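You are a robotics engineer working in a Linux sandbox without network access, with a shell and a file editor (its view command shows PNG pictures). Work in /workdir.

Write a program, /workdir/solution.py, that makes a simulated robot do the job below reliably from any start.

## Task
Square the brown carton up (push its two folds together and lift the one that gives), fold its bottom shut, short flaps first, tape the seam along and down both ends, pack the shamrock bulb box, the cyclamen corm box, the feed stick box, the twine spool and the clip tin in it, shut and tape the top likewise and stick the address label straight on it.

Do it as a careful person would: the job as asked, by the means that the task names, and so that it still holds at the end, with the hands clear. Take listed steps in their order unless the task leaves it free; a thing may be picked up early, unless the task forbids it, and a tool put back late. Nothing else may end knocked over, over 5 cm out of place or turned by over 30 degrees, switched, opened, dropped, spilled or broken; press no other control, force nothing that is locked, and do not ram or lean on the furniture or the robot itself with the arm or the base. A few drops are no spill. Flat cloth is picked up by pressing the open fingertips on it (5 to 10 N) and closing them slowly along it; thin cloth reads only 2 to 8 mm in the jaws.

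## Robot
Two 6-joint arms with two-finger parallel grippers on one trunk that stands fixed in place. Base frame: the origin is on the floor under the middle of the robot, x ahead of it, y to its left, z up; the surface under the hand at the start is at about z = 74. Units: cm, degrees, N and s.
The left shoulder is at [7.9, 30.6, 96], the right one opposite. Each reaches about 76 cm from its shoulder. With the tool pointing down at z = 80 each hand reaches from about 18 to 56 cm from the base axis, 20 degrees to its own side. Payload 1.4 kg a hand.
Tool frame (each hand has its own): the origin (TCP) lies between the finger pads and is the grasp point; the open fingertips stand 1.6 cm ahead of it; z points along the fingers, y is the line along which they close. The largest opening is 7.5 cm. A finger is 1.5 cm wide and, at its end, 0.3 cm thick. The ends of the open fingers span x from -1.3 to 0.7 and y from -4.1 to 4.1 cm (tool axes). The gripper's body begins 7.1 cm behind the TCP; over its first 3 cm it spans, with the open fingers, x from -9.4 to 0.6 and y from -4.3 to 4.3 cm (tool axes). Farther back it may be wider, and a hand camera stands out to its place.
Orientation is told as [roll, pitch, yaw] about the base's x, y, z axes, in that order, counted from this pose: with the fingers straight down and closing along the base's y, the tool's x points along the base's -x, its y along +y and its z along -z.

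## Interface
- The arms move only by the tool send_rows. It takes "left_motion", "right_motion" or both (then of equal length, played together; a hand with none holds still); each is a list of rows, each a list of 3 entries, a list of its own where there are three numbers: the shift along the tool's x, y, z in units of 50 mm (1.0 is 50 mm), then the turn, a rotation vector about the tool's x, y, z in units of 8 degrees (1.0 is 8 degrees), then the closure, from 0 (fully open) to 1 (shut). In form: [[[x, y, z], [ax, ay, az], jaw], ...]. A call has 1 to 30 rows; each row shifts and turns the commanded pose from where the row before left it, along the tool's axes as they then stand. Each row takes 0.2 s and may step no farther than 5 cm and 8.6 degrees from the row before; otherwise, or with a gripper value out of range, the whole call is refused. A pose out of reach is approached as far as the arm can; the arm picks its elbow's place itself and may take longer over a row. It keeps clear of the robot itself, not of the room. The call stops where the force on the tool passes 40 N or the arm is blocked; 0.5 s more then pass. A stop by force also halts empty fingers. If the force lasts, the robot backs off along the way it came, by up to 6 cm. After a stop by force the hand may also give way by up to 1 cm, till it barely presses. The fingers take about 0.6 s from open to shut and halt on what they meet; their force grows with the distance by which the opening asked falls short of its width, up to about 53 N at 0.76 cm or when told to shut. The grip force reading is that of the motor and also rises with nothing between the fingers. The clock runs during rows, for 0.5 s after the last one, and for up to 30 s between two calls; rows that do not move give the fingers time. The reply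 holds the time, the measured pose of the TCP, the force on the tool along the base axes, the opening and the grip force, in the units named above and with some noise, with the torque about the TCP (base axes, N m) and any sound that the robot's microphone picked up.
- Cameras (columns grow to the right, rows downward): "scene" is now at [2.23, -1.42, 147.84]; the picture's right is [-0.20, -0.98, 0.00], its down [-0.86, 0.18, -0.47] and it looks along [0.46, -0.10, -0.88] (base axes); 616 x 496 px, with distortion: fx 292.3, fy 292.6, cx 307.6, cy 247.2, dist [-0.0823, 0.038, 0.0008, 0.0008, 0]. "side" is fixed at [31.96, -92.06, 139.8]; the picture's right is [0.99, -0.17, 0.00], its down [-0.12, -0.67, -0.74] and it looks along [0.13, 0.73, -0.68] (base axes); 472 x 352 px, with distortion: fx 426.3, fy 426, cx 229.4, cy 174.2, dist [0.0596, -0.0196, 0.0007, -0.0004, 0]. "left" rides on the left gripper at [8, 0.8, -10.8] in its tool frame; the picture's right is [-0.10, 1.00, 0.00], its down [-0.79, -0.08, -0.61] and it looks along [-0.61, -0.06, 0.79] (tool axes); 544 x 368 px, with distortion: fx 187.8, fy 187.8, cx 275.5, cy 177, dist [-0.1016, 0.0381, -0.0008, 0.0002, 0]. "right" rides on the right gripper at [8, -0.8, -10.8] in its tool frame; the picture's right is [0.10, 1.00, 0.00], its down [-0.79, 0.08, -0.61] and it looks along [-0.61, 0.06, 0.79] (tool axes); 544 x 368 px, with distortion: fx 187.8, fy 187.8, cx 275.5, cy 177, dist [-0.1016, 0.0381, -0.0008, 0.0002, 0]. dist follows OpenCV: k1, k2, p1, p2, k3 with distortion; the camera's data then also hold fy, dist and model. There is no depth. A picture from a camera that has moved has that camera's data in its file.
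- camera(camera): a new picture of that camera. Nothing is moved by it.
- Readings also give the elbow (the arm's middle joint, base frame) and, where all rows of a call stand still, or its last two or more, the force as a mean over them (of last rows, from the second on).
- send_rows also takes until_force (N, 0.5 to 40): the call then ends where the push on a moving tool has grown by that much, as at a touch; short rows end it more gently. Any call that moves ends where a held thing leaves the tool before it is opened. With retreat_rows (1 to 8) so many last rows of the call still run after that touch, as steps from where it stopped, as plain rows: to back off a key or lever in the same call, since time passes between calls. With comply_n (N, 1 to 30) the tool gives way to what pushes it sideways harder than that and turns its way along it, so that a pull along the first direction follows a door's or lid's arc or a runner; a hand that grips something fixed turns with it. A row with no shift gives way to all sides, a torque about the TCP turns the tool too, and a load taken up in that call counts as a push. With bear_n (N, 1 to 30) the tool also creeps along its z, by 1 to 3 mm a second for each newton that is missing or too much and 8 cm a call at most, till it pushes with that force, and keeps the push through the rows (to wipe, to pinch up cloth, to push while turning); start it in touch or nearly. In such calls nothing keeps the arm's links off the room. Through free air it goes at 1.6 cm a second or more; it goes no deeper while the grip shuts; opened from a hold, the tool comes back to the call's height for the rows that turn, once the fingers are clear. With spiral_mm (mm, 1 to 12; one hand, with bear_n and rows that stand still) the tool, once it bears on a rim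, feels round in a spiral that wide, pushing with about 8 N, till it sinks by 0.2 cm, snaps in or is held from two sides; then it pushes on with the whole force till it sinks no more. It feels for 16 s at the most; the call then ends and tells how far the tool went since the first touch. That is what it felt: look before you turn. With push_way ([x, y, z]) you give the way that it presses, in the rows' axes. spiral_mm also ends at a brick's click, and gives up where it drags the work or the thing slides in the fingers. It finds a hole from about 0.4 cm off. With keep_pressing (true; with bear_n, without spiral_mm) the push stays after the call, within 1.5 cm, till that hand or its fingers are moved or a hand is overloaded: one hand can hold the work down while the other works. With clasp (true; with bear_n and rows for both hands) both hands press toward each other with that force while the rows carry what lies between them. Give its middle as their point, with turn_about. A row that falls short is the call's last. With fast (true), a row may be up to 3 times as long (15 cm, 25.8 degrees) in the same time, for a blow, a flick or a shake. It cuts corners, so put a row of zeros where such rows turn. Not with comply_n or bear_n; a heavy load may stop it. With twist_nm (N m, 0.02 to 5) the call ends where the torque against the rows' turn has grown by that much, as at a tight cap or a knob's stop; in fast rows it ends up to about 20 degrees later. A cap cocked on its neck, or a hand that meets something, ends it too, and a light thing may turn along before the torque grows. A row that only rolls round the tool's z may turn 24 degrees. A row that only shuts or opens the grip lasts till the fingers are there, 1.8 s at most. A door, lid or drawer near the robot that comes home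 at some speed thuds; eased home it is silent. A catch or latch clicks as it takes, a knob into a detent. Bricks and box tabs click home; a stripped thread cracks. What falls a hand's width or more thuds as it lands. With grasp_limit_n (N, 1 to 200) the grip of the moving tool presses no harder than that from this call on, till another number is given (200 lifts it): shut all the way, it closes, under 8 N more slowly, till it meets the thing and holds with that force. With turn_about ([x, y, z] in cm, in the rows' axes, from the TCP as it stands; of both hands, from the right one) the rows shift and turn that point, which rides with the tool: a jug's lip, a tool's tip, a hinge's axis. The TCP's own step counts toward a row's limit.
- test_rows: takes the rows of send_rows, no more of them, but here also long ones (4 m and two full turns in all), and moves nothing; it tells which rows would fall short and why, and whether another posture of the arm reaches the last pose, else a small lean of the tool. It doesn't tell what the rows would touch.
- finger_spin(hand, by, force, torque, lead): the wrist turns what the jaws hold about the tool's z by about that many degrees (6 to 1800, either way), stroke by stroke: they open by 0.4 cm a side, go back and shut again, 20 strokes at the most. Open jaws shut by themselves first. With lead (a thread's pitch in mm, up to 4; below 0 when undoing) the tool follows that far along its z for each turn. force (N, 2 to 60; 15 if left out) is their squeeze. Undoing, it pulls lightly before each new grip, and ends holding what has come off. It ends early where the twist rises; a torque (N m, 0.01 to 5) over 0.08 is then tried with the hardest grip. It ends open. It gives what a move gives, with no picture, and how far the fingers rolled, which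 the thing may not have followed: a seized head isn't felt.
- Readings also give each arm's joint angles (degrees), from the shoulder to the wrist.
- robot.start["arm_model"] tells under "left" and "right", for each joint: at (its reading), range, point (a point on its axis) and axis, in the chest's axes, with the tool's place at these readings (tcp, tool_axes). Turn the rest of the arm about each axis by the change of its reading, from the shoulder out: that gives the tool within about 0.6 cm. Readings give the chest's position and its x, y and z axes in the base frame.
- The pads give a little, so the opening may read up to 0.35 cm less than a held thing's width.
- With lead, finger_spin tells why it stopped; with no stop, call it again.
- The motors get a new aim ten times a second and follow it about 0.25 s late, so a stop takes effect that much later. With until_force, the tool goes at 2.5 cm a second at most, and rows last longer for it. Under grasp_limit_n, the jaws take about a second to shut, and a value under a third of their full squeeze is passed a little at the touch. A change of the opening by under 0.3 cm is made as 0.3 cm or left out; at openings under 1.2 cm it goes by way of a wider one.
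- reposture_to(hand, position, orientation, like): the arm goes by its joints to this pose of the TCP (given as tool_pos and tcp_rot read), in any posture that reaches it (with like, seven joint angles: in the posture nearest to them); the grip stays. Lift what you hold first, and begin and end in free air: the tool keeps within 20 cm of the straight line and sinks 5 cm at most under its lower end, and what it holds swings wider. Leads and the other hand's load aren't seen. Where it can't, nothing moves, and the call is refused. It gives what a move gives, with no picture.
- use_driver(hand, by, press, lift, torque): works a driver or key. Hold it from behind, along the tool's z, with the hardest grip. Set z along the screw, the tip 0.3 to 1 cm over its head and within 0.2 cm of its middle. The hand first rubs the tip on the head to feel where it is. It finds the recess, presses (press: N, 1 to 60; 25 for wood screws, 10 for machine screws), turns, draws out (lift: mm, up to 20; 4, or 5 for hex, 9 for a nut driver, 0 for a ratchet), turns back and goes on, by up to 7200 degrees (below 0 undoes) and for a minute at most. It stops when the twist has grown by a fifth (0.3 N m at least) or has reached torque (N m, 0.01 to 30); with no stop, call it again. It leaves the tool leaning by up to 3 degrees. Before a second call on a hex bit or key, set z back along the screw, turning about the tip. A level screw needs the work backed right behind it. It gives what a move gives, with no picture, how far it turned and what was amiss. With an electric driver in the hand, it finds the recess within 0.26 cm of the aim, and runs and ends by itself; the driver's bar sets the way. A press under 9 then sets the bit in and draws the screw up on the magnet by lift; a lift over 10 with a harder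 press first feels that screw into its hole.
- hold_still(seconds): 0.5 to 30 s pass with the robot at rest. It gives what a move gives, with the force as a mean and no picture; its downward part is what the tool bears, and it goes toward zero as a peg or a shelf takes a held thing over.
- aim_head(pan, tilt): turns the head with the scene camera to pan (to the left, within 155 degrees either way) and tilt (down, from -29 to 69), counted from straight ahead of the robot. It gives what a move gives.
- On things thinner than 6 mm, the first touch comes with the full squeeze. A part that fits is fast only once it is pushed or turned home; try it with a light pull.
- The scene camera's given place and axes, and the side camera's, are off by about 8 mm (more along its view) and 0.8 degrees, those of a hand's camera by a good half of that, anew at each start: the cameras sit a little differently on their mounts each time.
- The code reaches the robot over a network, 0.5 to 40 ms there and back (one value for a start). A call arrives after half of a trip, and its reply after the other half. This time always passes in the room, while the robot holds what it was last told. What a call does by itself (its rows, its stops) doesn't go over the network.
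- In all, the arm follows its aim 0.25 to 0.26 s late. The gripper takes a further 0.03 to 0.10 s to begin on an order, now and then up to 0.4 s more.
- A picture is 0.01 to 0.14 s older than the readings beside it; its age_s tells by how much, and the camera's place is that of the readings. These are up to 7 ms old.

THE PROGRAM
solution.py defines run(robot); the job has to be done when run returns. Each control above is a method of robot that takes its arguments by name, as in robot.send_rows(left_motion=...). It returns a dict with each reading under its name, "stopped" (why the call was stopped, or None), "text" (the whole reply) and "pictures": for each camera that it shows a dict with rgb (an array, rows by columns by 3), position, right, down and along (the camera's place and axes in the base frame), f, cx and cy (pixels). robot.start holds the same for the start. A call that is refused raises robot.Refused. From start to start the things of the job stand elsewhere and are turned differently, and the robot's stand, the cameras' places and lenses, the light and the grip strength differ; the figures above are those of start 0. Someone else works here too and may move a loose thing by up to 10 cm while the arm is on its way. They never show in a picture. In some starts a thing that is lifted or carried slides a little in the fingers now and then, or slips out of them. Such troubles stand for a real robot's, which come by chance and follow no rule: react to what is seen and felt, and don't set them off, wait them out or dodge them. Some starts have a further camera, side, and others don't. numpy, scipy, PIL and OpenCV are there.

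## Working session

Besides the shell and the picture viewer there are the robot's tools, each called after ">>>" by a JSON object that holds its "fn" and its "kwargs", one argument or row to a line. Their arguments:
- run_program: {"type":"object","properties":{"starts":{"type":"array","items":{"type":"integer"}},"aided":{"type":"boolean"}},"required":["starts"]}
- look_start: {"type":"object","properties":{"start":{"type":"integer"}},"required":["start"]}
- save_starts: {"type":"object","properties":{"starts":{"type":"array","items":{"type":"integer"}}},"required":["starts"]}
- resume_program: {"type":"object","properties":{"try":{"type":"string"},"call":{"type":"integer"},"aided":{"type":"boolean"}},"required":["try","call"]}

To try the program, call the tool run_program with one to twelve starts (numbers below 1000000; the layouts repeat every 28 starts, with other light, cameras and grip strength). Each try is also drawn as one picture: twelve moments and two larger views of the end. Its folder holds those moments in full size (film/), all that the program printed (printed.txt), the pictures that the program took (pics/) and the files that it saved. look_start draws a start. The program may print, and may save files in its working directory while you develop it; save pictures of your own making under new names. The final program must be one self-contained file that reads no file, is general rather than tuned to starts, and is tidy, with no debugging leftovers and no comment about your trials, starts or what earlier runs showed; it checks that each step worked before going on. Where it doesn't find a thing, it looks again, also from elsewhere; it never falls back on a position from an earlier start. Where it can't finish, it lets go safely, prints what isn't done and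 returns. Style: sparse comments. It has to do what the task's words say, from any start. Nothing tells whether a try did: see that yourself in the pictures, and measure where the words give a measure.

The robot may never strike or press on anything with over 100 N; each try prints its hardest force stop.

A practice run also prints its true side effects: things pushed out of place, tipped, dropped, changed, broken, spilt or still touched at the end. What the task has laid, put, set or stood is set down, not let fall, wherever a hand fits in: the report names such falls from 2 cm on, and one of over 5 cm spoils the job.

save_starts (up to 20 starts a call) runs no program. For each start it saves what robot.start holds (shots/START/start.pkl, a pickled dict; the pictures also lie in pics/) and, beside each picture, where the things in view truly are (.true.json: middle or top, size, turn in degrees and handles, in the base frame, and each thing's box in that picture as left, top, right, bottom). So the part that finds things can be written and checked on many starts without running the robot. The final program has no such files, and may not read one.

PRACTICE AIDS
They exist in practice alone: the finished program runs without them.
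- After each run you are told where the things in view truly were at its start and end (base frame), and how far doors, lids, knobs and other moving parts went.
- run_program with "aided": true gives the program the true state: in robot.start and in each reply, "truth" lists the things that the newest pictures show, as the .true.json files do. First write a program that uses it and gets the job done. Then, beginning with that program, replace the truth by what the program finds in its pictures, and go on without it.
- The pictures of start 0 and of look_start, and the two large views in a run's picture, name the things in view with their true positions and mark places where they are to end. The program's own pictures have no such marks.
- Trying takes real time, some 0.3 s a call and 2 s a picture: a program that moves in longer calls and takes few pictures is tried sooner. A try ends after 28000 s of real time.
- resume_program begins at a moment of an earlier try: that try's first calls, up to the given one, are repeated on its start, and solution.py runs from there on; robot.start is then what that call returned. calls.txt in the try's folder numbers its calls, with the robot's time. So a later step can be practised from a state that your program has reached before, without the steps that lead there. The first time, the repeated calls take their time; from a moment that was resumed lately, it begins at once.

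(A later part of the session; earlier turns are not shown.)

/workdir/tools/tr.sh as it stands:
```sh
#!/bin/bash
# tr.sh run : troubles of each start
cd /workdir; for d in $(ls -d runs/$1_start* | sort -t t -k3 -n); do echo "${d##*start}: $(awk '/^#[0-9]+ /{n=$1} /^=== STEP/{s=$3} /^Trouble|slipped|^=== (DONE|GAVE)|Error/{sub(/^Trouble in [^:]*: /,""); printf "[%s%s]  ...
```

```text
truly, at the start (base frame, cm): brown carton middle [48.8, -24.5, 74.2], turned -89.0 degrees; shamrock bulb box middle [43.8, -1.5, 76.0], turned -69.0 degrees; brown carton inside top [44.3, -24.6, 82.8], turned -89.0 degrees; cyclamen corm box middle [52.9, -3.2, 76.0], turned -85.0 degrees; feed stick box middle [44.7, 16.2, 75.2], turned -8.0 degrees; twine spool middle [55.8, 20.2, 75.9], turned 106.0 degrees; clip tin middle [43.0, 7.8, 75.5], turned -4.0 degrees; address label middle [62.0, 4.5, 81.5], turned -87.0 degrees; brown carton left bottom flap middle [39.7, -21.1, 74.9], turned to 0.0 degrees (shut 90.0, open 0.0); brown carton front bottom flap middle [39.4, -24.6, 74.2], turned to 0.0 degrees (shut 90.0, open 0.0); brown carton left wall middle [48.7, -21.0, 74.9], turned to 2.0 degrees (shut 90.0, open 0.0); spider plantlet middle [54.9, 58.3, 79.8], turned 90.0 degrees; brown carton back bottom flap middle [39.6, -41.6, 75.2], turned to 0.0 degrees (shut 90.0, open 0.0); spider plantlet middle [61.9, 58.3, 79.8], turned 90.0 degrees; brown carton left top flap middle [57.7, -20.9, 74.9], turned to 0.0 degrees (shut 90.0, open 0.0); brown carton back wall middle [49.0, -41.5, 75.2], turned to 178.0 degrees (shut 90.0, open 0.0)
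truly, at the end (base frame, cm): brown carton middle [48.8, -24.5, 74.2], turned -89.0 degrees; shamrock bulb box middle [39.9, 26.8, 76.0], turned 0.0 degrees; brown carton inside top [44.3, -24.6, 82.8], turned -89.0 degrees; cyclamen corm box middle [51.0, 3.3, 76.0], turned 180.0 degrees; feed stick box middle [44.7, 16.2, 75.2], turned -8.0 degrees; twine spool middle [55.8, 20.2, 75.9], turned 106.0 degrees; clip tin middle [43.0, 7.8, 75.5], turned -4.0 degrees; address label middle [62.0, 4.5, 81.5], turned -87.0 degrees; brown carton back bottom flap middle [39.6, -41.6, 75.2], turned to 0.0 degrees (shut 90.0, open 0.0); brown carton back wall middle [49.0, -41.5, 75.2], turned to 178.0 degrees (shut 90.0, open 0.0); spider plantlet middle [54.9, 58.3, 79.8], turned 90.0 degrees; brown carton front bottom flap middle [39.4, -24.6, 74.2], turned to 0.0 degrees (shut 90.0, open 0.0); brown carton left bottom flap middle [39.7, -21.1, 74.9], turned to 0.0 degrees (shut 90.0, open 0.0); spider plantlet middle [61.9, 58.3, 79.8], turned 90.0 degrees; brown carton back top flap middle [58.4, -41.4, 75.2], turned to 0.0 degrees (shut 90.0, open 0.0); blue vial middle [56.5, 69.0, 78.1], turned 90.0 degrees
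truly, parts that move: brown carton left bottom flap turns from 90 (shut) to 0 (open) degrees: 0 at the start, 0 to 0 on the way, 0 at the end; brown carton front bottom flap turns from 90 (shut) to 0 (open) degrees: 0 at the start, 0 to 0 on the way, 0 at the end; brown carton left wall turns from 90 (shut) to 0 (open) degrees: 2 at the start, 2 to 2 on the way, 2 at the end; brown carton back bottom flap turns from 90 (shut) to 0 (open) degrees: 0 at the start, 0 to 0 on the way, 0 at the end; brown carton left top flap turns from 90 (shut) to 0 (open) degrees: 0 at the start, 0 to 0 on the way, 0 at the end; brown carton back wall turns from 90 (shut) to 0 (open) degrees: 178 at the start, 178 to 178 on the way, 178 at the end; brown carton front top flap turns from 90 (shut) to 0 (open) degrees: 0 at the start, 0 to 0 on the way, 0 at the end; brown carton back top flap turns from 90 (shut) to 0 (open) degrees: 0 at the start, 0 to 0 on the way, 0 at the end

start 181: the program ran to its end; ended at 115 s after 96 calls; force stops 0; side effects: none; picture: runs/123_start181/film.png
truly, at the start (base frame, cm): shamrock bulb box middle [43.9, -8.2, 76.0], turned -149.0 degrees; brown carton inside top [50.2, -27.6, 82.8], turned -100.0 degrees; cyclamen corm box middle [67.8, 10.3, 76.0], turned -106.0 degrees; feed stick box middle [56.5, 16.1, 75.2], turned -157.0 degrees; twine spool middle [38.8, 0.6, 75.9], turned 63.0 degrees; clip tin middle [47.2, 6.9, 75.5], turned 53.0 degrees; address label middle [59.0, -6.0, 81.5], turned -90.0 degrees; brown carton front bottom flap middle [45.4, -26.8, 74.2], turned to 0.0 degrees (shut 90.0, open 0.0); brown carton left bottom flap middle [46.4, -23.4, 74.9], turned to 0.0 degrees (shut 90.0,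 open 0.0); brown carton back bottom flap middle [42.4, -43.5, 75.2], turned to 0.0 degrees (shut 90.0, open 0.0); brown carton left wall middle [55.2, -24.9, 74.9], turned to 2.0 degrees (shut 90.0, open 0.0); spider plantlet middle [49.9, 53.3, 79.8], turned 90.0 degrees; brown carton right bottom flap middle [42.2, -47.0, 74.5], turned to -0.0 degrees (shut 90.0, open 0.0); brown carton back wall middle [51.6, -45.1, 75.2], turned to 178.0 degrees (shut 90.0, open 0.0); spider plantlet middle [56.9, 53.3, 79.8], turned 90.0 degrees; brown carton left top flap middle [64.1, -26.5, 74.9], turned to 0.0 degrees (shut 90.0, open 0.0)
truly, at the end (base frame, cm): shamrock bulb box middle [43.9, -8.2, 76.0], turned -149.0 degrees; brown carton inside top [50.2, -27.6, 82.8], turned -100.0 degrees; cyclamen corm box middle [67.8, 10.3, 76.0], turned -106.0 degrees; feed stick box middle [56.5, 16.1, 75.2], turned -157.0 degrees; twine spool middle [38.8, 0.6, 75.9], turned 63.0 degrees; clip tin middle [47.2, 6.9, 75.5], turned 53.0 degrees; address label middle [59.0, -6.0, 81.5], turned -90.0 degrees; brown carton right bottom flap middle [42.2, -47.0, 74.5], turned to -0.0 degrees (shut 90.0, open 0.0); brown carton back bottom flap middle [42.4, -43.5, 75.2], turned to 0.0 degrees (shut 90.0, open 0.0); spider plantlet middle [49.9, 53.3, 79.8], turned 90.0 degrees; brown carton back wall middle [51.6, -45.1, 75.2], turned to 178.0 degrees (shut 90.0, open 0.0); spider plantlet middle [56.9, 53.3, 79.8], turned 90.0 degrees; blue vial middle [51.5, 64.0, 78.1], turned 90.0 degrees; brown carton front bottom flap middle [45.4, -26.8, 74.2], turned to 0.0 degrees (shut 90.0, open 0.0); red tape gun middle [50.4, -69.1, 76.9], turned 10.0 degrees; brown carton left bottom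 flap middle [46.4, -23.4, 74.9], turned to 0.0 degrees (shut 90.0, open 0.0)
truly, parts that move: brown carton front bottom flap turns from 90 (shut) to 0 (open) degrees: 0 at the start, 0 to 0 on the way, 0 at the end; brown carton left bottom flap turns from 90 (shut) to 0 (open) degrees: 0 at the start, 0 to 0 on the way, 0 at the end; brown carton back bottom flap turns from 90 (shut) to 0 (open) degrees: 0 at the start, 0 to 0 on the way, 0 at the end; brown carton left wall turns from 90 (shut) to 0 (open) degrees: 2 at the start, 2 to 2 on the way, 2 at the end; brown carton right bottom flap turns from 90 (shut) to 0 (open) degrees: -0 at the start, -0 to -0 on the way, -0 at the end; brown carton back wall turns from 90 (shut) to 0 (open) degrees: 178 at the start, 178 to 178 on the way, 178 at the end; brown carton left top flap turns from 90 (shut) to 0 (open) degrees: 0 at the start, 0 to 0 on the way, 0 at the end; brown carton front top flap turns from 90 (shut) to 0 (open) degrees: 0 at the start, 0 to 0 on the way, 0 at the end

start 184: the program ran to its end; ended at 1522 s after 611 calls; force stops 0; side effects: none; picture: runs/123_start184/film.png
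truly, at the start (base frame, cm): shamrock bulb box middle [43.5, 22.0, 76.0], turned -70.0 degrees; brown carton inside top [40.0, -16.5, 82.8], turned -90.0 degrees; cyclamen corm box middle [34.1, 4.7, 76.0], turned 95.0 degrees; feed stick box middle [36.4, 13.0, 75.2], turned 169.0 degrees; twine spool middle [28.9, 22.0, 75.9], turned -28.0 degrees; clip tin middle [62.3, 23.8, 75.5], turned -35.0 degrees; address label middle [54.0, 4.0, 81.5], turned -90.0 degrees; brown carton left bottom flap middle [35.5, -13.0, 74.9], turned to 0.0 degrees (shut 90.0, open 0.0); brown carton front bottom flap middle [35.1, -16.5, 74.2], turned to 0.0 degrees (shut 90.0, open 0.0); brown carton left wall middle [44.5, -13.0, 74.9], turned to 2.0 degrees (shut 90.0, open 0.0); brown carton back bottom flap middle [35.1, -33.5, 75.2], turned to 0.0 degrees (shut 90.0, open 0.0); brown carton back wall middle [44.5, -33.5, 75.2], turned to 178.0 degrees (shut 90.0, open 0.0); brown carton right bottom flap middle [35.5, -37.0, 74.5], turned to -0.0 degrees (shut 90.0, open 0.0); brown carton left top flap middle [53.5, -13.0, 74.9], turned to 0.0 degrees (shut 90.0, open 0.0); brown carton front top flap middle [53.9, -16.5, 74.2], turned to 0.0 degrees (shut 90.0, open 0.0); brown carton right wall middle [44.5, -37.0, 74.5], turned to 2.0 degrees (shut 90.0, open 0.0)
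truly, at the end (base frame, cm): brown carton middle [50.3, -14.4, 79.2], turned -44.0 degrees; shamrock bulb box middle [51.1, -21.8, 76.7], turned -43.0 degrees; brown carton inside top [44.2, -20.6, 74.8], turned -44.0 degrees; cyclamen corm box middle [47.0, -26.7, 76.7], turned 137.0 degrees; feed stick box middle [42.2, -13.2, 75.9], turned 137.0 degrees; twine spool middle [37.7, -17.2, 76.6], turned 28.0 degrees; clip tin middle [42.1, -21.3, 75.8], turned 19.0 degrees; address label middle [40.3, -22.8, 84.5], turned -134.0 degrees; spider plantlet middle [44.9, 63.3, 79.8], turned 90.0 degrees; red tape gun middle [45.1, -59.4, 76.9], turned 10.0 degrees; brown carton back wall middle [38.1, -26.8, 79.2], turned to 90.0 degrees (shut 90.0, open 0.0); brown carton back top flap middle [41.1, -23.7, 84.3], turned to 90.2 degrees (shut 90.0, open 0.0); brown carton right top flap middle [49.8, -26.1, 83.9], turned to 90.0 degrees (shut 90.0, open 0.0); blue vial middle [46.5, 74.0, 78.1], turned 90.0 degrees; cuttings block middle [55.5, 63.5, 76.1], turned -90.0 degrees; brown carton right wall middle [52.9, -29.2, 79.2], turned to 90.0 degrees (shut 90.0, open 0.0)
truly, parts that move: brown carton left bottom flap turns from 90 (shut) to 0 (open) degrees: 0 at the start, 0 to 127.7 on the way, 89.7 at the end; brown carton front bottom flap turns from 90 (shut) to 0 (open) degrees: 0 at the start, -0.3 to 90.3 on the way, 90 at the end; brown carton left wall turns from 90 (shut) to 0 (open) degrees: 2 at the start, 2 to 111 on the way, 90 at the end; brown carton back bottom flap turns from 90 (shut) to 0 (open) degrees: 0 at the start, 0 to 90.3 on the way, 90 at the end; brown carton back wall turns from 90 (shut) to 0 (open) degrees: 178 at the start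, 45 to 178 on the way, 90 at the end; brown carton right bottom flap turns from 90 (shut) to 0 (open) degrees: -0 at the start, -0 to 127 on the way, 89.7 at the end; brown carton left top flap turns from 90 (shut) to 0 (open) degrees: 0 at the start, 0 to 126.2 on the way, 90 at the end; brown carton front top flap turns from 90 (shut) to 0 (open) degrees: 0 at the start, 0 to 90.3 on the way, 90.2 at the end

start 185: the program ran to its end; ended at 1357 s after 525 calls; force stops 0; side effects: none; picture: runs/123_start185/film.png
truly, at the start (base frame, cm): brown carton middle [37.0, -25.3, 74.2], turned -65.0 degrees; shamrock bulb box middle [33.4, 3.9, 76.0], turned 38.0 degrees; brown carton inside top [33.0, -27.1, 82.8], turned -65.0 degrees; cyclamen corm box middle [47.6, 2.2, 76.0], turned -96.0 degrees; feed stick box middle [38.8, 18.5, 75.2], turned -75.0 degrees; twine spool middle [54.7, 11.4, 75.9], turned -32.0 degrees; clip tin middle [52.7, 21.3, 75.5], turned -60.0 degrees; address label middle [55.5, -0.6, 81.5], turned -92.0 degrees; brown carton left wall middle [35.6, -22.1, 74.9], turned to 2.0 degrees (shut 90.0, open 0.0); brown carton front bottom flap middle [28.5, -29.2, 74.2], turned to 0.0 degrees (shut 90.0, open 0.0); brown carton left bottom flap middle [27.4, -25.8, 74.9], turned to 0.0 degrees (shut 90.0, open 0.0); brown carton back wall middle [44.1, -40.7, 75.2], turned to 178.0 degrees (shut 90.0, open 0.0); brown carton back bottom flap middle [35.6, -44.6, 75.2], turned to 0.0 degrees (shut 90.0, open 0.0); brown carton front top flap middle [45.6, -21.3, 74.2], turned to 0.0 degrees (shut 90.0, open 0.0); brown carton left top flap middle [43.7, -18.3, 74.9], turned to 0.0 degrees (shut 90.0, open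 0.0); brown carton back top flap middle [52.7, -36.8, 75.2], turned to 0.0 degrees (shut 90.0, open 0.0)
truly, at the end (base frame, cm): brown carton middle [50.7, -18.4, 79.2], turned -47.0 degrees; shamrock bulb box middle [51.0, -25.7, 76.7], turned 131.0 degrees; brown carton inside top [44.4, -24.3, 74.8], turned -47.0 degrees; cyclamen corm box middle [46.7, -30.7, 76.7], turned 134.0 degrees; twine spool middle [42.5, -25.2, 76.2], turned 17.0 degrees; clip tin middle [38.3, -21.5, 76.2], turned -7.0 degrees; address label middle [40.9, -25.9, 84.5], turned -136.0 degrees; spider plantlet middle [44.9, 58.3, 79.8], turned 90.0 degrees; brown carton back wall middle [38.1, -30.3, 79.2], turned to 90.3 degrees (shut 90.0, open 0.0); brown carton back top flap middle [41.2, -27.4, 84.3], turned to 90.2 degrees (shut 90.0, open 0.0); spider plantlet middle [51.9, 58.3, 79.8], turned 90.0 degrees; brown carton right top flap middle [49.7, -30.1, 83.9], turned to 90.0 degrees (shut 90.0, open 0.0); blue vial middle [46.5, 69.0, 78.1], turned 90.0 degrees; brown carton left top flap middle [39.0, -18.6, 83.9], turned to 90.0 degrees (shut 90.0, open 0.0); cuttings block middle [55.5, 58.5, 76.1], turned -90.0 degrees; brown carton back bottom flap middle [41.2, -27.4, 74.2], turned to 90.0 degrees (shut 90.0, open 0.0)
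truly, parts that move: brown carton left wall turns from 90 (shut) to 0 (open) degrees: 2 at the start, 2 to 135 on the way, 89.7 at the end; brown carton front bottom flap turns from 90 (shut) to 0 (open) degrees: 0 at the start, -0.5 to 90.3 on the way, 90 at the end; brown carton left bottom flap turns from 90 (shut) to 0 (open) degrees: 0 at the start, 0 to 129.4 on the way, 89.7 at the end; brown carton back wall turns from 90 (shut) to 0 (open) degrees: 178 at the start, 45 to 178 on the way, 90.3 at the end; brown carton back bottom flap turns from 90 (shut) to 0 (open) degrees: 0 at the start, -0.1 to 90.3 on the way, 90 at the end; brown carton front top flap turns from 90 (shut) to 0 (open) degrees: 0 at the start, 0 to 90.3 on the way, 90.2 at the end; brown carton left top flap turns from 90 (shut) to 0 (open) degrees: 0 at the start, 0 to 123.5 on the way, 90 at the end; brown carton back top flap turns from 90 (shut) to 0 (open) degrees: 0 at the start, -1.4 to 90.3 on the way, 90.2 at the end

start 187: the program ran to its end; ended at 1285 s after 518 calls; force stops 0; side effects: none; picture: runs/123_start187/film.png
truly, at the start (base frame, cm): brown carton middle [49.6, -15.0, 74.2], turned -109.0 degrees; shamrock bulb box middle [43.8, 25.5, 76.0], turned 74.0 degrees; brown carton inside top [45.4, -13.6, 82.8], turned -109.0 degrees; cyclamen corm box middle [49.1, 16.0, 76.0], turned 179.0 degrees; feed stick box middle [52.7, 29.8, 75.2], turned 97.0 degrees; twine spool middle [44.0, 6.3, 75.9], turned 12.0 degrees; clip tin middle [62.7, 19.9, 75.5], turned -96.0 degrees; address label middle [64.0, 7.5, 81.5], turned -94.0 degrees; brown carton front bottom flap middle [40.8, -12.0, 74.2], turned to 0.0 degrees (shut 90.0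, open 0.0); brown carton back bottom flap middle [35.3, -28.1, 75.2], turned to 0.0 degrees (shut 90.0, open 0.0); brown carton left bottom flap middle [42.2, -8.8, 74.9], turned to 0.0 degrees (shut 90.0, open 0.0); brown carton right bottom flap middle [34.6, -31.5, 74.5], turned to -0.0 degrees (shut 90.0, open 0.0); brown carton back wall middle [44.2, -31.1, 75.2], turned to 178.0 degrees (shut 90.0, open 0.0); brown carton left wall middle [50.8, -11.7, 74.9], turned to 2.0 degrees (shut 90.0, open 0.0); spider plantlet middle [49.9, 68.3, 79.8], turned 90.0 degrees; brown carton front top flap middle [58.5, -18.0, 74.2], turned to 0.0 degrees (shut 90.0, open 0.0)
truly, at the end (base frame, cm): brown carton middle [50.6, -12.8, 79.2], turned -49.0 degrees; shamrock bulb box middle [50.8, -20.1, 76.7], turned 132.0 degrees; brown carton inside top [44.1, -18.5, 74.8], turned -49.0 degrees; cyclamen corm box middle [46.3, -24.7, 76.7], turned -45.0 degrees; feed stick box middle [43.3, -11.4, 75.9], turned -47.0 degrees; twine spool middle [42.4, -19.3, 76.2], turned -95.0 degrees; clip tin middle [38.2, -15.3, 76.2], turned -65.0 degrees; address label middle [40.5, -20.3, 84.5], turned -137.0 degrees; red tape gun middle [47.5, -54.2, 76.9], turned 9.0 degrees; brown carton back wall middle [37.6, -24.3, 79.2], turned to 90.1 degrees (shut 90.0, open 0.0); brown carton back top flap middle [40.9, -21.4, 84.3], turned to 90.2 degrees (shut 90.0, open 0.0); spider plantlet middle [49.9, 68.3, 79.8], turned 90.0 degrees; brown carton right top flap middle [49.3, -24.4, 83.9], turned to 89.9 degrees (shut 90.0, open 0.0); spider plantlet middle [56.9, 68.3, 79.8], turned 90.0 degrees; brown carton back bottom flap middle [40.9, -21.4, 74.2], turned to 90.0 degrees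 (shut 90.0, open 0.0)
truly, parts that move: brown carton front bottom flap turns from 90 (shut) to 0 (open) degrees: 0 at the start, -0.2 to 90.3 on the way, 90 at the end; brown carton back bottom flap turns from 90 (shut) to 0 (open) degrees: 0 at the start, 0 to 90.3 on the way, 90 at the end; brown carton left bottom flap turns from 90 (shut) to 0 (open) degrees: 0 at the start, 0 to 129 on the way, 89.7 at the end; brown carton right bottom flap turns from 90 (shut) to 0 (open) degrees: -0 at the start, -0 to 129.2 on the way, 89.7 at the end; brown carton back wall turns from 90 (shut) to 0 (open) degrees: 178 at the start, 45 to 178 on the way, 90.1 at the end; brown carton left wall turns from 90 (shut) to 0 (open) degrees: 2 at the start, 2 to 135 on the way, 89.9 at the end; brown carton front top flap turns from 90 (shut) to 0 (open) degrees: 0 at the start, 0 to 90.3 on the way, 90.2 at the end; brown carton left top flap turns from 90 (shut) to 0 (open) degrees: 0 at the start, 0 to 124.3 on the way, 89.9 at the end

start 188: the program ran to its end; ended at 1365 s after 516 calls; force stops 0; side effects: none; picture: runs/123_start188/film.png
truly, at the start (base frame, cm): brown carton middle [43.8, -32.2, 74.2], turned -67.0 degrees; shamrock bulb box middle [29.1, -13.1, 76.0], turned 96.0 degrees; brown carton inside top [39.7, -33.9, 82.8], turned -67.0 degrees; cyclamen corm box middle [38.2, -8.5, 76.0], turned 27.0 degrees; feed stick box middle [48.0, 12.9, 75.2], turned 5.0 degrees; twine spool middle [40.4, 5.6, 75.9], turned -137.0 degrees; clip tin middle [69.2, 1.3, 75.5], turned 110.0 degrees; address label middle [54.7, -6.9, 81.5], turned -94.0 degrees; brown carton left bottom flap middle [34.1, -32.5, 74.9], turned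 to 0.0 degrees (shut 90.0, open 0.0); spider plantlet middle [44.8, 53.3, 79.8], turned 90.0 degrees; brown carton front bottom flap middle [35.1, -35.9, 74.2], turned to 0.0 degrees (shut 90.0, open 0.0); brown carton left wall middle [42.4, -29.0, 74.9], turned to 2.0 degrees (shut 90.0, open 0.0); spider plantlet middle [51.8, 53.3, 79.8], turned 90.0 degrees; brown carton left top flap middle [50.7, -25.4, 74.9], turned to 0.0 degrees (shut 90.0, open 0.0); cuttings block middle [55.5, 53.5, 76.1], turned -90.0 degrees; blue vial middle [46.5, 64.0, 78.1], turned 90.0 degrees
truly, at the end (base frame, cm): brown carton middle [48.9, -26.0, 79.2], turned -62.0 degrees; shamrock bulb box middle [47.5, -33.5, 76.7], turned -62.0 degrees; brown carton inside top [41.3, -30.1, 74.8], turned -62.0 degrees; cyclamen corm box middle [41.9, -36.7, 76.7], turned 119.0 degrees; feed stick box middle [41.8, -22.8, 75.9], turned 119.0 degrees; clip tin middle [39.1, -30.1, 75.8], turned 127.0 degrees; address label middle [37.6, -31.4, 84.5], turned -150.0 degrees; brown carton back top flap middle [37.4, -32.2, 84.3], turned to 90.2 degrees (shut 90.0, open 0.0); spider plantlet middle [44.8, 53.3, 79.8], turned 90.0 degrees; brown carton back wall middle [33.6, -34.2, 79.2], turned to 90.1 degrees (shut 90.0, open 0.0); brown carton right top flap middle [45.0, -37.0, 83.9], turned to 89.9 degrees (shut 90.0, open 0.0); spider plantlet middle [51.8, 53.3, 79.8], turned 90.0 degrees; blue vial middle [46.5, 64.0, 78.1], turned 90.0 degrees; brown carton front top flap middle [45.1, -28.0, 84.3], turned to 90.2 degrees (shut 90.0, open 0.0); brown carton left top flap middle [37.6, -23.2, 83.9], turned to 89.9 degrees (shut 90.0, open 0.0); brown carton back bottom flap middle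 [37.4, -32.2, 74.2], turned to 90.0 degrees (shut 90.0, open 0.0)
truly, parts that move: brown carton left bottom flap turns from 90 (shut) to 0 (open) degrees: 0 at the start, 0 to 132.3 on the way, 89.7 at the end; brown carton front bottom flap turns from 90 (shut) to 0 (open) degrees: 0 at the start, -0.6 to 90.3 on the way, 90 at the end; brown carton left wall turns from 90 (shut) to 0 (open) degrees: 2 at the start, 2 to 135 on the way, 89.9 at the end; brown carton left top flap turns from 90 (shut) to 0 (open) degrees: 0 at the start, 0 to 125 on the way, 89.9 at the end; brown carton back bottom flap turns from 90 (shut) to 0 (open) degrees: 0 at the start, -0.7 to 90.3 on the way, 90 at the end; brown carton front top flap turns from 90 (shut) to 0 (open) degrees: 0 at the start, -0.8 to 90.3 on the way, 90.2 at the end; brown carton right bottom flap turns from 90 (shut) to 0 (open) degrees: -0 at the start, -0 to 129.7 on the way, 89.7 at the end; brown carton back wall turns from 90 (shut) to 0 (open) degrees: 178 at the start, 45 to 178 on the way, 90.1 at the end

start 189: the program ran to its end; ended at 1393 s after 542 calls; force stops 0; side effects: none; picture: runs/123_start189/film.png
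truly, at the start (base frame, cm): shamrock bulb box middle [49.9, 7.9, 76.0], turned -165.0 degrees; brown carton inside top [50.2, -15.3, 82.8], turned -111.0 degrees; cyclamen corm box middle [50.5, 27.1, 76.0], turned 91.0 degrees; feed stick box middle [36.7, 5.6, 75.2], turned -57.0 degrees; twine spool middle [45.7, 17.3, 75.9], turned 85.0 degrees; clip tin middle [64.6, 23.7, 75.5], turned -169.0 degrees; address label middle [61.2, 5.9, 81.5], turned -97.0 degrees; brown carton back bottom flap middle [39.5, -29.4, 75.2], turned to 0.0 degrees (shut 90.0, open 0.0); brown carton front bottom flap middle [45.5, -13.5, 74.2], turned to 0.0 degrees (shut 90.0, open 0.0); brown carton left bottom flap middle [47.2, -10.4, 74.9], turned to 0.0 degrees (shut 90.0, open 0.0); brown carton right bottom flap middle [38.7, -32.8, 74.5], turned to -0.0 degrees (shut 90.0, open 0.0); spider plantlet middle [49.9, 63.3, 79.8], turned 90.0 degrees; brown carton back wall middle [48.3, -32.7, 75.2], turned to 178.0 degrees (shut 90.0, open 0.0); brown carton left wall middle [55.6, -13.6, 74.9], turned to 2.0 degrees (shut 90.0, open 0.0); spider plantlet middle [56.9, 63.3, 79.8], turned 90.0 degrees; blue vial middle [51.5, 74.0, 78.1], turned 90.0 degrees
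truly, at the end (base frame, cm): shamrock bulb box middle [50.0, -20.1, 76.7], turned -42.0 degrees; brown carton inside top [43.3, -18.7, 74.8], turned -43.0 degrees; cyclamen corm box middle [46.4, -25.1, 76.7], turned 139.0 degrees; feed stick box middle [41.3, -11.6, 75.9], turned 139.0 degrees; twine spool middle [36.8, -15.7, 76.6], turned -179.0 degrees; clip tin middle [41.7, -19.9, 75.8], turned -154.0 degrees; address label middle [39.2, -20.5, 84.5], turned -132.0 degrees; spider plantlet middle [49.9, 63.3, 79.8], turned 90.0 degrees; brown carton back wall middle [37.4, -25.0, 79.2], turned to 90.3 degrees (shut 90.0, open 0.0); brown carton back top flap middle [40.3, -21.9, 84.3], turned to 90.2 degrees (shut 90.0, open 0.0); brown carton right top flap middle [49.0, -24.1, 83.9], turned to 90.0 degrees (shut 90.0, open 0.0); spider plantlet middle [56.9, 63.3, 79.8], turned 90.0 degrees; brown carton back bottom flap middle [40.3, -21.9, 74.2], turned to 90.0 degrees (shut 90.0, open 0.0); blue vial middle [51.5, 74.0, 78.1], turned 90.0 degrees
truly, parts that move: brown carton back bottom flap turns from 90 (shut) to 0 (open) degrees: 0 at the start, 0 to 90.3 on the way, 90 at the end; brown carton front bottom flap turns from 90 (shut) to 0 (open) degrees: 0 at the start, -0.7 to 90.3 on the way, 90 at the end; brown carton left bottom flap turns from 90 (shut) to 0 (open) degrees: 0 at the start, 0 to 128.1 on the way, 89.7 at the end; brown carton right bottom flap turns from 90 (shut) to 0 (open) degrees: -0 at the start, -0 to 128.1 on the way, 89.7 at the end; brown carton back wall turns from 90 (shut) to 0 (open) degrees: 178 at the start, 45 to 178 on the way, 90.3 at the end; brown carton left wall turns from 90 (shut) to 0 (open) degrees: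 2 at the start, 2 to 135 on the way, 89.7 at the end; brown carton back top flap turns from 90 (shut) to 0 (open) degrees: 0 at the start, -1.9 to 90.3 on the way, 90.2 at the end; brown carton front top flap turns from 90 (shut) to 0 (open) degrees: 0 at the start, 0 to 90.3 on the way, 90.2 at the end

start 190: the program ran to its end; ended at 1322 s after 524 calls; force stops 0; side effects: none; picture: runs/123_start190/film.png
truly, at the start (base frame, cm): brown carton middle [44.5, -21.5, 74.2], turned -90.0 degrees; shamrock bulb box middle [32.6, 2.1, 76.0], turned -173.0 degrees; brown carton inside top [40.0, -21.5, 82.8], turned -90.0 degrees; cyclamen corm box middle [43.8, -2.7, 76.0], turned 130.0 degrees; feed stick box middle [31.0, 14.8, 75.2], turned 34.0 degrees; twine spool middle [43.9, 17.0, 75.9], turned 64.0 degrees; clip tin middle [60.2, 10.9, 75.5], turned 3.0 degrees; address label middle [54.0, -1.0, 81.5], turned -90.0 degrees; brown carton left bottom flap middle [35.5, -18.0, 74.9], turned to 0.0 degrees (shut 90.0, open 0.0); brown carton front bottom flap middle [35.1, -21.5, 74.2], turned to 0.0 degrees (shut 90.0, open 0.0); brown carton left wall middle [44.5, -18.0, 74.9], turned to 2.0 degrees (shut 90.0, open 0.0); brown carton back bottom flap middle [35.1, -38.5, 75.2], turned to 0.0 degrees (shut 90.0, open 0.0); brown carton back wall middle [44.5, -38.5, 75.2], turned to 178.0 degrees (shut 90.0, open 0.0); spider plantlet middle [44.9, 58.3, 79.8], turned 90.0 degrees; brown carton left top flap middle [53.5, -18.0, 74.9], turned to 0.0 degrees (shut 90.0, open 0.0); brown carton front top flap middle [53.9, -21.5, 74.2], turned to 0.0 degrees (shut 90.0, open 0.0)
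truly, at the end (base frame, cm): brown carton middle [50.5, -19.0, 79.2], turned -49.0 degrees; shamrock bulb box middle [50.4, -26.6, 76.7], turned 131.0 degrees; brown carton inside top [43.9, -24.6, 74.8], turned -49.0 degrees; cyclamen corm box middle [46.2, -31.2, 76.7], turned 132.0 degrees; feed stick box middle [42.6, -17.2, 75.9], turned 132.0 degrees; twine spool middle [37.4, -20.7, 76.6], turned 174.0 degrees; clip tin middle [41.9, -25.1, 75.8], turned 34.0 degrees; address label middle [40.4, -26.0, 84.5], turned -138.0 degrees; spider plantlet middle [44.9, 58.3, 79.8], turned 90.0 degrees; brown carton back wall middle [37.4, -30.3, 79.2], turned to 90.0 degrees (shut 90.0, open 0.0); brown carton back top flap middle [40.6, -27.5, 84.3], turned to 90.2 degrees (shut 90.0, open 0.0); spider plantlet middle [51.9, 58.3, 79.8], turned 90.0 degrees; red tape gun middle [45.6, -64.7, 76.9], turned 9.0 degrees; brown carton right top flap middle [49.1, -30.6, 83.9], turned to 90.0 degrees (shut 90.0, open 0.0); blue vial middle [46.5, 69.0, 78.1], turned 90.0 degrees; brown carton left top flap middle [38.8, -18.7, 83.9], turned to 90.0 degrees (shut 90.0, open 0.0)
truly, parts that move: brown carton left bottom flap turns from 90 (shut) to 0 (open) degrees: 0 at the start, 0 to 131.3 on the way, 89.7 at the end; brown carton front bottom flap turns from 90 (shut) to 0 (open) degrees: 0 at the start, -1 to 90.3 on the way, 90 at the end; brown carton left wall turns from 90 (shut) to 0 (open) degrees: 2 at the start, 2 to 135 on the way, 90 at the end; brown carton back bottom flap turns from 90 (shut) to 0 (open) degrees: 0 at the start, 0 to 90.3 on the way, 90 at the end; brown carton back wall turns from 90 (shut) to 0 (open) degrees: 178 at the start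, 45 to 178 on the way, 90 at the end; brown carton left top flap turns from 90 (shut) to 0 (open) degrees: 0 at the start, 0 to 127.8 on the way, 90 at the end; brown carton front top flap turns from 90 (shut) to 0 (open) degrees: 0 at the start, 0 to 90.3 on the way, 90.2 at the end; brown carton back top flap turns from 90 (shut) to 0 (open) degrees: 0 at the start, -2.3 to 90.3 on the way, 90.2 at the end

start 194: the program ran to its end; ended at 1295 s after 510 calls; force stops 0; side effects: none; picture: runs/123_start194/film.png
truly, at the start (base frame, cm): shamrock bulb box middle [29.8, 9.8, 76.0], turned 135.0 degrees; brown carton inside top [40.0, -11.5, 82.8], turned -90.0 degrees; cyclamen corm box middle [53.1, 26.8, 76.0], turned -66.0 degrees; feed stick box middle [42.3, 6.1, 75.2], turned 45.0 degrees; twine spool middle [41.9, 28.6, 75.9], turned 108.0 degrees; clip tin middle [64.7, 22.4, 75.5], turned -34.0 degrees; address label middle [54.0, 9.0, 81.5], turned -90.0 degrees; brown carton left bottom flap middle [35.5, -8.0, 74.9], turned to 0.0 degrees (shut 90.0, open 0.0); brown carton front bottom flap middle [35.1, -11.5, 74.2], turned to 0.0 degrees (shut 90.0, open 0.0); brown carton left wall middle [44.5, -8.0, 74.9], turned to 2.0 degrees (shut 90.0, open 0.0); brown carton back bottom flap middle [35.1, -28.5, 75.2], turned to 0.0 degrees (shut 90.0, open 0.0); brown carton back wall middle [44.5, -28.5, 75.2], turned to 178.0 degrees (shut 90.0, open 0.0); brown carton right bottom flap middle [35.5, -32.0, 74.5], turned to -0.0 degrees (shut 90.0, open 0.0); brown carton left top flap middle [53.5, -8.0, 74.9], turned to 0.0 degrees (shut 90.0, open 0.0); brown carton front top flap middle [53.9, -11.5, 74.2], turned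 to 0.0 degrees (shut 90.0, open 0.0); label feeder middle [56.6, 9.0, 77.7], turned -90.0 degrees
truly, at the end (base frame, cm): brown carton middle [47.6, -13.4, 79.2], turned -42.0 degrees; shamrock bulb box middle [48.4, -21.0, 76.7], turned 138.0 degrees; brown carton inside top [41.8, -19.8, 74.8], turned -42.0 degrees; cyclamen corm box middle [44.7, -26.0, 76.7], turned 139.0 degrees; feed stick box middle [39.1, -12.5, 75.9], turned -43.0 degrees; clip tin middle [34.4, -16.6, 76.2], turned -55.0 degrees; address label middle [38.9, -22.7, 84.5], turned -131.0 degrees; red tape gun middle [45.3, -55.2, 76.9], turned 10.0 degrees; brown carton back wall middle [36.0, -26.3, 79.2], turned to 90.2 degrees (shut 90.0, open 0.0); brown carton back top flap middle [38.9, -23.1, 84.3], turned to 90.2 degrees (shut 90.0, open 0.0); spider plantlet middle [44.9, 68.3, 79.8], turned 90.0 degrees; brown carton right top flap middle [47.7, -25.1, 83.9], turned to 90.0 degrees (shut 90.0, open 0.0); spider plantlet middle [51.9, 68.3, 79.8], turned 90.0 degrees; brown carton right wall middle [50.9, -28.0, 79.2], turned to 89.8 degrees (shut 90.0, open 0.0); brown carton back bottom flap middle [38.9, -23.1, 74.2], turned to 90.0 degrees (shut 90.0, open 0.0); brown carton left top flap middle [36.0, -14.6, 83.9], turned to 90.0 degrees (shut 90.0, open 0.0)
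truly, parts that move: brown carton left bottom flap turns from 90 (shut) to 0 (open) degrees: 0 at the start, 0 to 130.7 on the way, 89.7 at the end; brown carton front bottom flap turns from 90 (shut) to 0 (open) degrees: 0 at the start, -0.2 to 90.3 on the way, 90 at the end; brown carton left wall turns from 90 (shut) to 0 (open) degrees: 2 at the start, 2 to 111.3 on the way, 89.8 at the end; brown carton back bottom flap turns from 90 (shut) to 0 (open) degrees: 0 at the start, 0 to 90.3 on the way, 90 at the end; brown carton back wall turns from 90 (shut) to 0 (open) degrees: 178 at the start, 45 to 178 on the way, 90.2 at the end; brown carton right bottom flap turns from 90 (shut) to 0 (open) degrees: -0 at the start, -0 to 127.2 on the way, 89.7 at the end; brown carton left top flap turns from 90 (shut) to 0 (open) degrees: 0 at the start, 0 to 127.7 on the way, 90 at the end; brown carton front top flap turns from 90 (shut) to 0 (open) degrees: 0 at the start, 0 to 90.3 on the way, 90.2 at the end
```

```bash
cd /workdir && tools/tr.sh 123 | cut -c1-220 | head -80
```

```text
171: [6#412] the clip tin has slipped from the right hand. [10#569] === DONE at call 569 clock 1423 
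173: [10#541] === DONE at call 541 clock 1370 
180: [1#74] the carton does not stand as it should. [1#94] the carton does not stand as it should. [1#114] the carton does not stand as it should. [1#134] the carton does not stand as it should. [1#154] the carton does n
181: [0#3] the flat carton was not found lying still. [0#15] the flat carton was not found lying still. [0#27] the flat carton was not found lying still. [0#39] the flat carton was not found lying still. [0#51] the flat 
184: [6#372] the clip tin has slipped from the left hand. [6#389] the clip tin has slipped from the left hand. [8#493] the tape gun has slipped from the right hand. [10#611] === DONE at call 611 clock 1522 
185: [10#525] === DONE at call 525 clock 1357 
187: [10#518] === DONE at call 518 clock 1285 
188: [10#516] === DONE at call 516 clock 1365 
189: [10#542] === DONE at call 542 clock 1393 
190: [10#524] === DONE at call 524 clock 1322 
194: [10#510] === DONE at call 510 clock 1295 
205: [10#533] === DONE at call 533 clock 1352 
```

```bash
cd /workdir && cat runs/123_start181/printed.txt | tail -20; tail -40 runs/123_start181/log.txt | cut -c1-220; wc -l src/*.py
```

```text
#22 28s let_go<recover | l p[ 20.2  53.9 102.1] e[ 0. -0.  0.] a0 F[-0. -2. -1.] o7.5 | r p[ 17.2 -57.9 101. ] e[0. 0. 0.] a0 F[-0. -0.  1.] o7.5
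#23 30s go<rest | l p[ 26.   46.  102.1] e[-0.   0.   0.1] a1 F[2. 1. 2.] o7.5
#24 32s go<rest | r p[ 23.9 -52.1 102.9] e[-0.1 -0.1 -0.1] a1 F[ 2. -1.  1.] o7.5
#26 36s go<rest | l p[ 20.1  53.9 101.9] e[ 0.1 -0.1 -0.1] a1 F[-0. -4. -3.] o7.5
#27 38s go<rest | r p[ 17.2 -57.9 101. ] e[0.2 0.1 0. ] a1 F[-1.  2. -2.] o7.5
Trouble in finding the things: the flat carton was not found lying still.
#34 42s let_go<recover | l p[ 20.2  53.9 102. ] e[ 0. -0.  0.] a0 F[ 0. -0. -1.] o7.5 | r p[ 17.2 -57.8 101.1] e[0.1 0.1 0. ] a0 F[1. 1. 0.] o7.5
#35 44s go<rest | l p[ 26.   46.1 102. ] e[-0.   0.1 -0. ] a0 F[-0.  1.  1.] o7.5
#36 46s go<rest | r p[ 23.9 -51.9 103. ] e[-0.1  0.1  0. ] a1 F[-0. -1. -0.] o7.5
#38 49s go<rest | l p[ 20.   53.9 102. ] e[ 0.  -0.1 -0. ] a1 F[-1. -3. -3.] o7.5
#39 51s go<rest | r p[ 17.1 -57.8 101.1] e[0.1 0.2 0.1] a1 F[-1.  2. -2.] o7.5
Trouble in finding the things: the flat carton was not found lying still.
#46 56s let_go<recover | l p[ 20.1  53.9 102. ] e[ 0. -0.  0.] a0 F[1. 0. 0.] o7.5 | r p[ 17.2 -57.8 101.1] e[0. 0. 0.] a0 F[2. 1. 0.] o7.5
#47 58s go<rest | l p[ 26.   46.2 101.9] e[ 0.   0.2 -0.1] a1 F[-0.  0.  1.] o7.5
#48 60s go<rest | r p[ 24.  -52.1 102.9] e[-0.  -0.1 -0.1] a1 F[-0. -1. -0.] o7.5
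#50 63s go<rest | l p[ 20.2  54.  102. ] e[ 0.2 -0.  -0. ] a1 F[ 0. -2. -1.] o7.5
#51 65s go<rest | r p[ 17.1 -57.9 101.1] e[0.1 0.1 0.1] a0 F[-2.  4. -3.] o7.5
Trouble in finding the things: the flat carton was not found lying still.
#58 70s let_go<recover | l p[ 20.3  54.  102. ] e[ 0.1  0.  -0. ] a0 F[-1.  0. -1.] o7.5 | r p[ 17.2 -57.9 101.1] e[ 0.   0.1 -0. ] a0 F[ 0.  0. -1.] o7.5
#59 72s go<rest | l p[ 25.9  46.  102. ] e[-0.1  0.   0. ] a1 F[1. 0. 1.] o7.5
#60 74s go<rest | r p[ 23.9 -52.1 102.9] e[-0.1 -0.1 -0.1] a1 F[-1. -0. -2.] o7.5
#62 77s go<rest | l p[ 20.2  53.8 101.9] e[ 0.2 -0.2 -0.1] a1 F[-0. -1. -1.] o7.5
#63 79s go<rest | r p[ 17.1 -57.9 101. ] e[ 0.1  0.1 -0. ] a1 F[-1.  1. -1.] o7.5
Trouble in finding the things: the flat carton was not found lying still.
#70 83s let_go<recover | l p[ 20.3  53.8 102. ] e[ 0.1 -0.   0. ] a0 F[-0. -2.  1.] o7.5 | r p[ 17.1 -57.9 101. ] e[0. 0. 0.] a0 F[-0.  1.  0.] o7.5
#71 86s go<rest | l p[ 25.9  46.1 102.1] e[-0.1  0.1  0.1] a1 F[3. 2. 3.] o7.5
#72 87s go<rest | r p[ 24.  -52.  102.9] e[-0.   0.  -0.1] a1 F[-2.  2. -2.] o7.5
#74 91s go<rest | l p[ 20.2  53.9 102. ] e[ 0.2 -0.1  0. ] a0 F[ 1. -2. -2.] o7.5
#75 92s go<rest | r p[ 17.1 -57.9 101.1] e[0.1 0.1 0.1] a1 F[-2.  4. -3.] o7.5
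Trouble in finding the things: the flat carton was not found lying still.
#82 97s let_go<recover | l p[ 20.2  53.9 102.1] e[ 0. -0.  0.] a0 F[ 0.  0. -1.] o7.5 | r p[ 17.1 -57.9 101.2] e[0. 0. 0.] a0 F[-1. -0.  1.] o7.5
#83 99s go<rest | l p[ 26.   46.2 102. ] e[-0.   0.2  0. ] a0 F[-0.  2.  3.] o7.5
#84 101s go<rest | r p[ 23.9 -52.  102.9] e[-0.1  0.  -0.1] a1 F[-0.  0. -1.] o7.5
#86 104s go<rest | l p[ 20.   54.1 102. ] e[0.  0.1 0. ] a1 F[-0. -2. -1.] o7.5
#87 106s go<rest | r p[ 17.1 -57.9 100.9] e[ 0.1  0.1 -0.1] a1 F[-0.  2. -2.] o7.5
Trouble in finding the things: the flat carton was not found lying still.
#94 111s let_go<attempt | l p[ 19.9  54.1 102. ] e[-0.  0.  0.] a0 F[ 0. -1.  0.] o7.5 | r p[ 17.  -57.9 100.9] e[0. 0. 0.] a0 F[-0. -0.  0.] o7.5
#95 113s go<rest | l p[ 25.9  46.2 102. ] e[-0.1  0.2  0. ] a1 F[ 1. -0.  2.] o7.5
#96 115s go<rest | r p[ 24.  -52.1 102.9] e[ 0.  -0.1 -0.1] a1 F[-1.  0. -2.] o7.5
=== GAVE UP finding the things
   145 src/a_kin.py
   253 src/b_rig.py
    50 src/c_shape.py
   156 src/d_plan.py
   131 src/e_things.py
   407 src/f_see.py
   173 src/g_eyes.py
   306 src/h_square.py
   154 src/i_fold.py
   219 src/j_tape.py
   241 src/k_pack.py
   115 src/l_label.py
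   235 src/m_job.py
  2585 total
```

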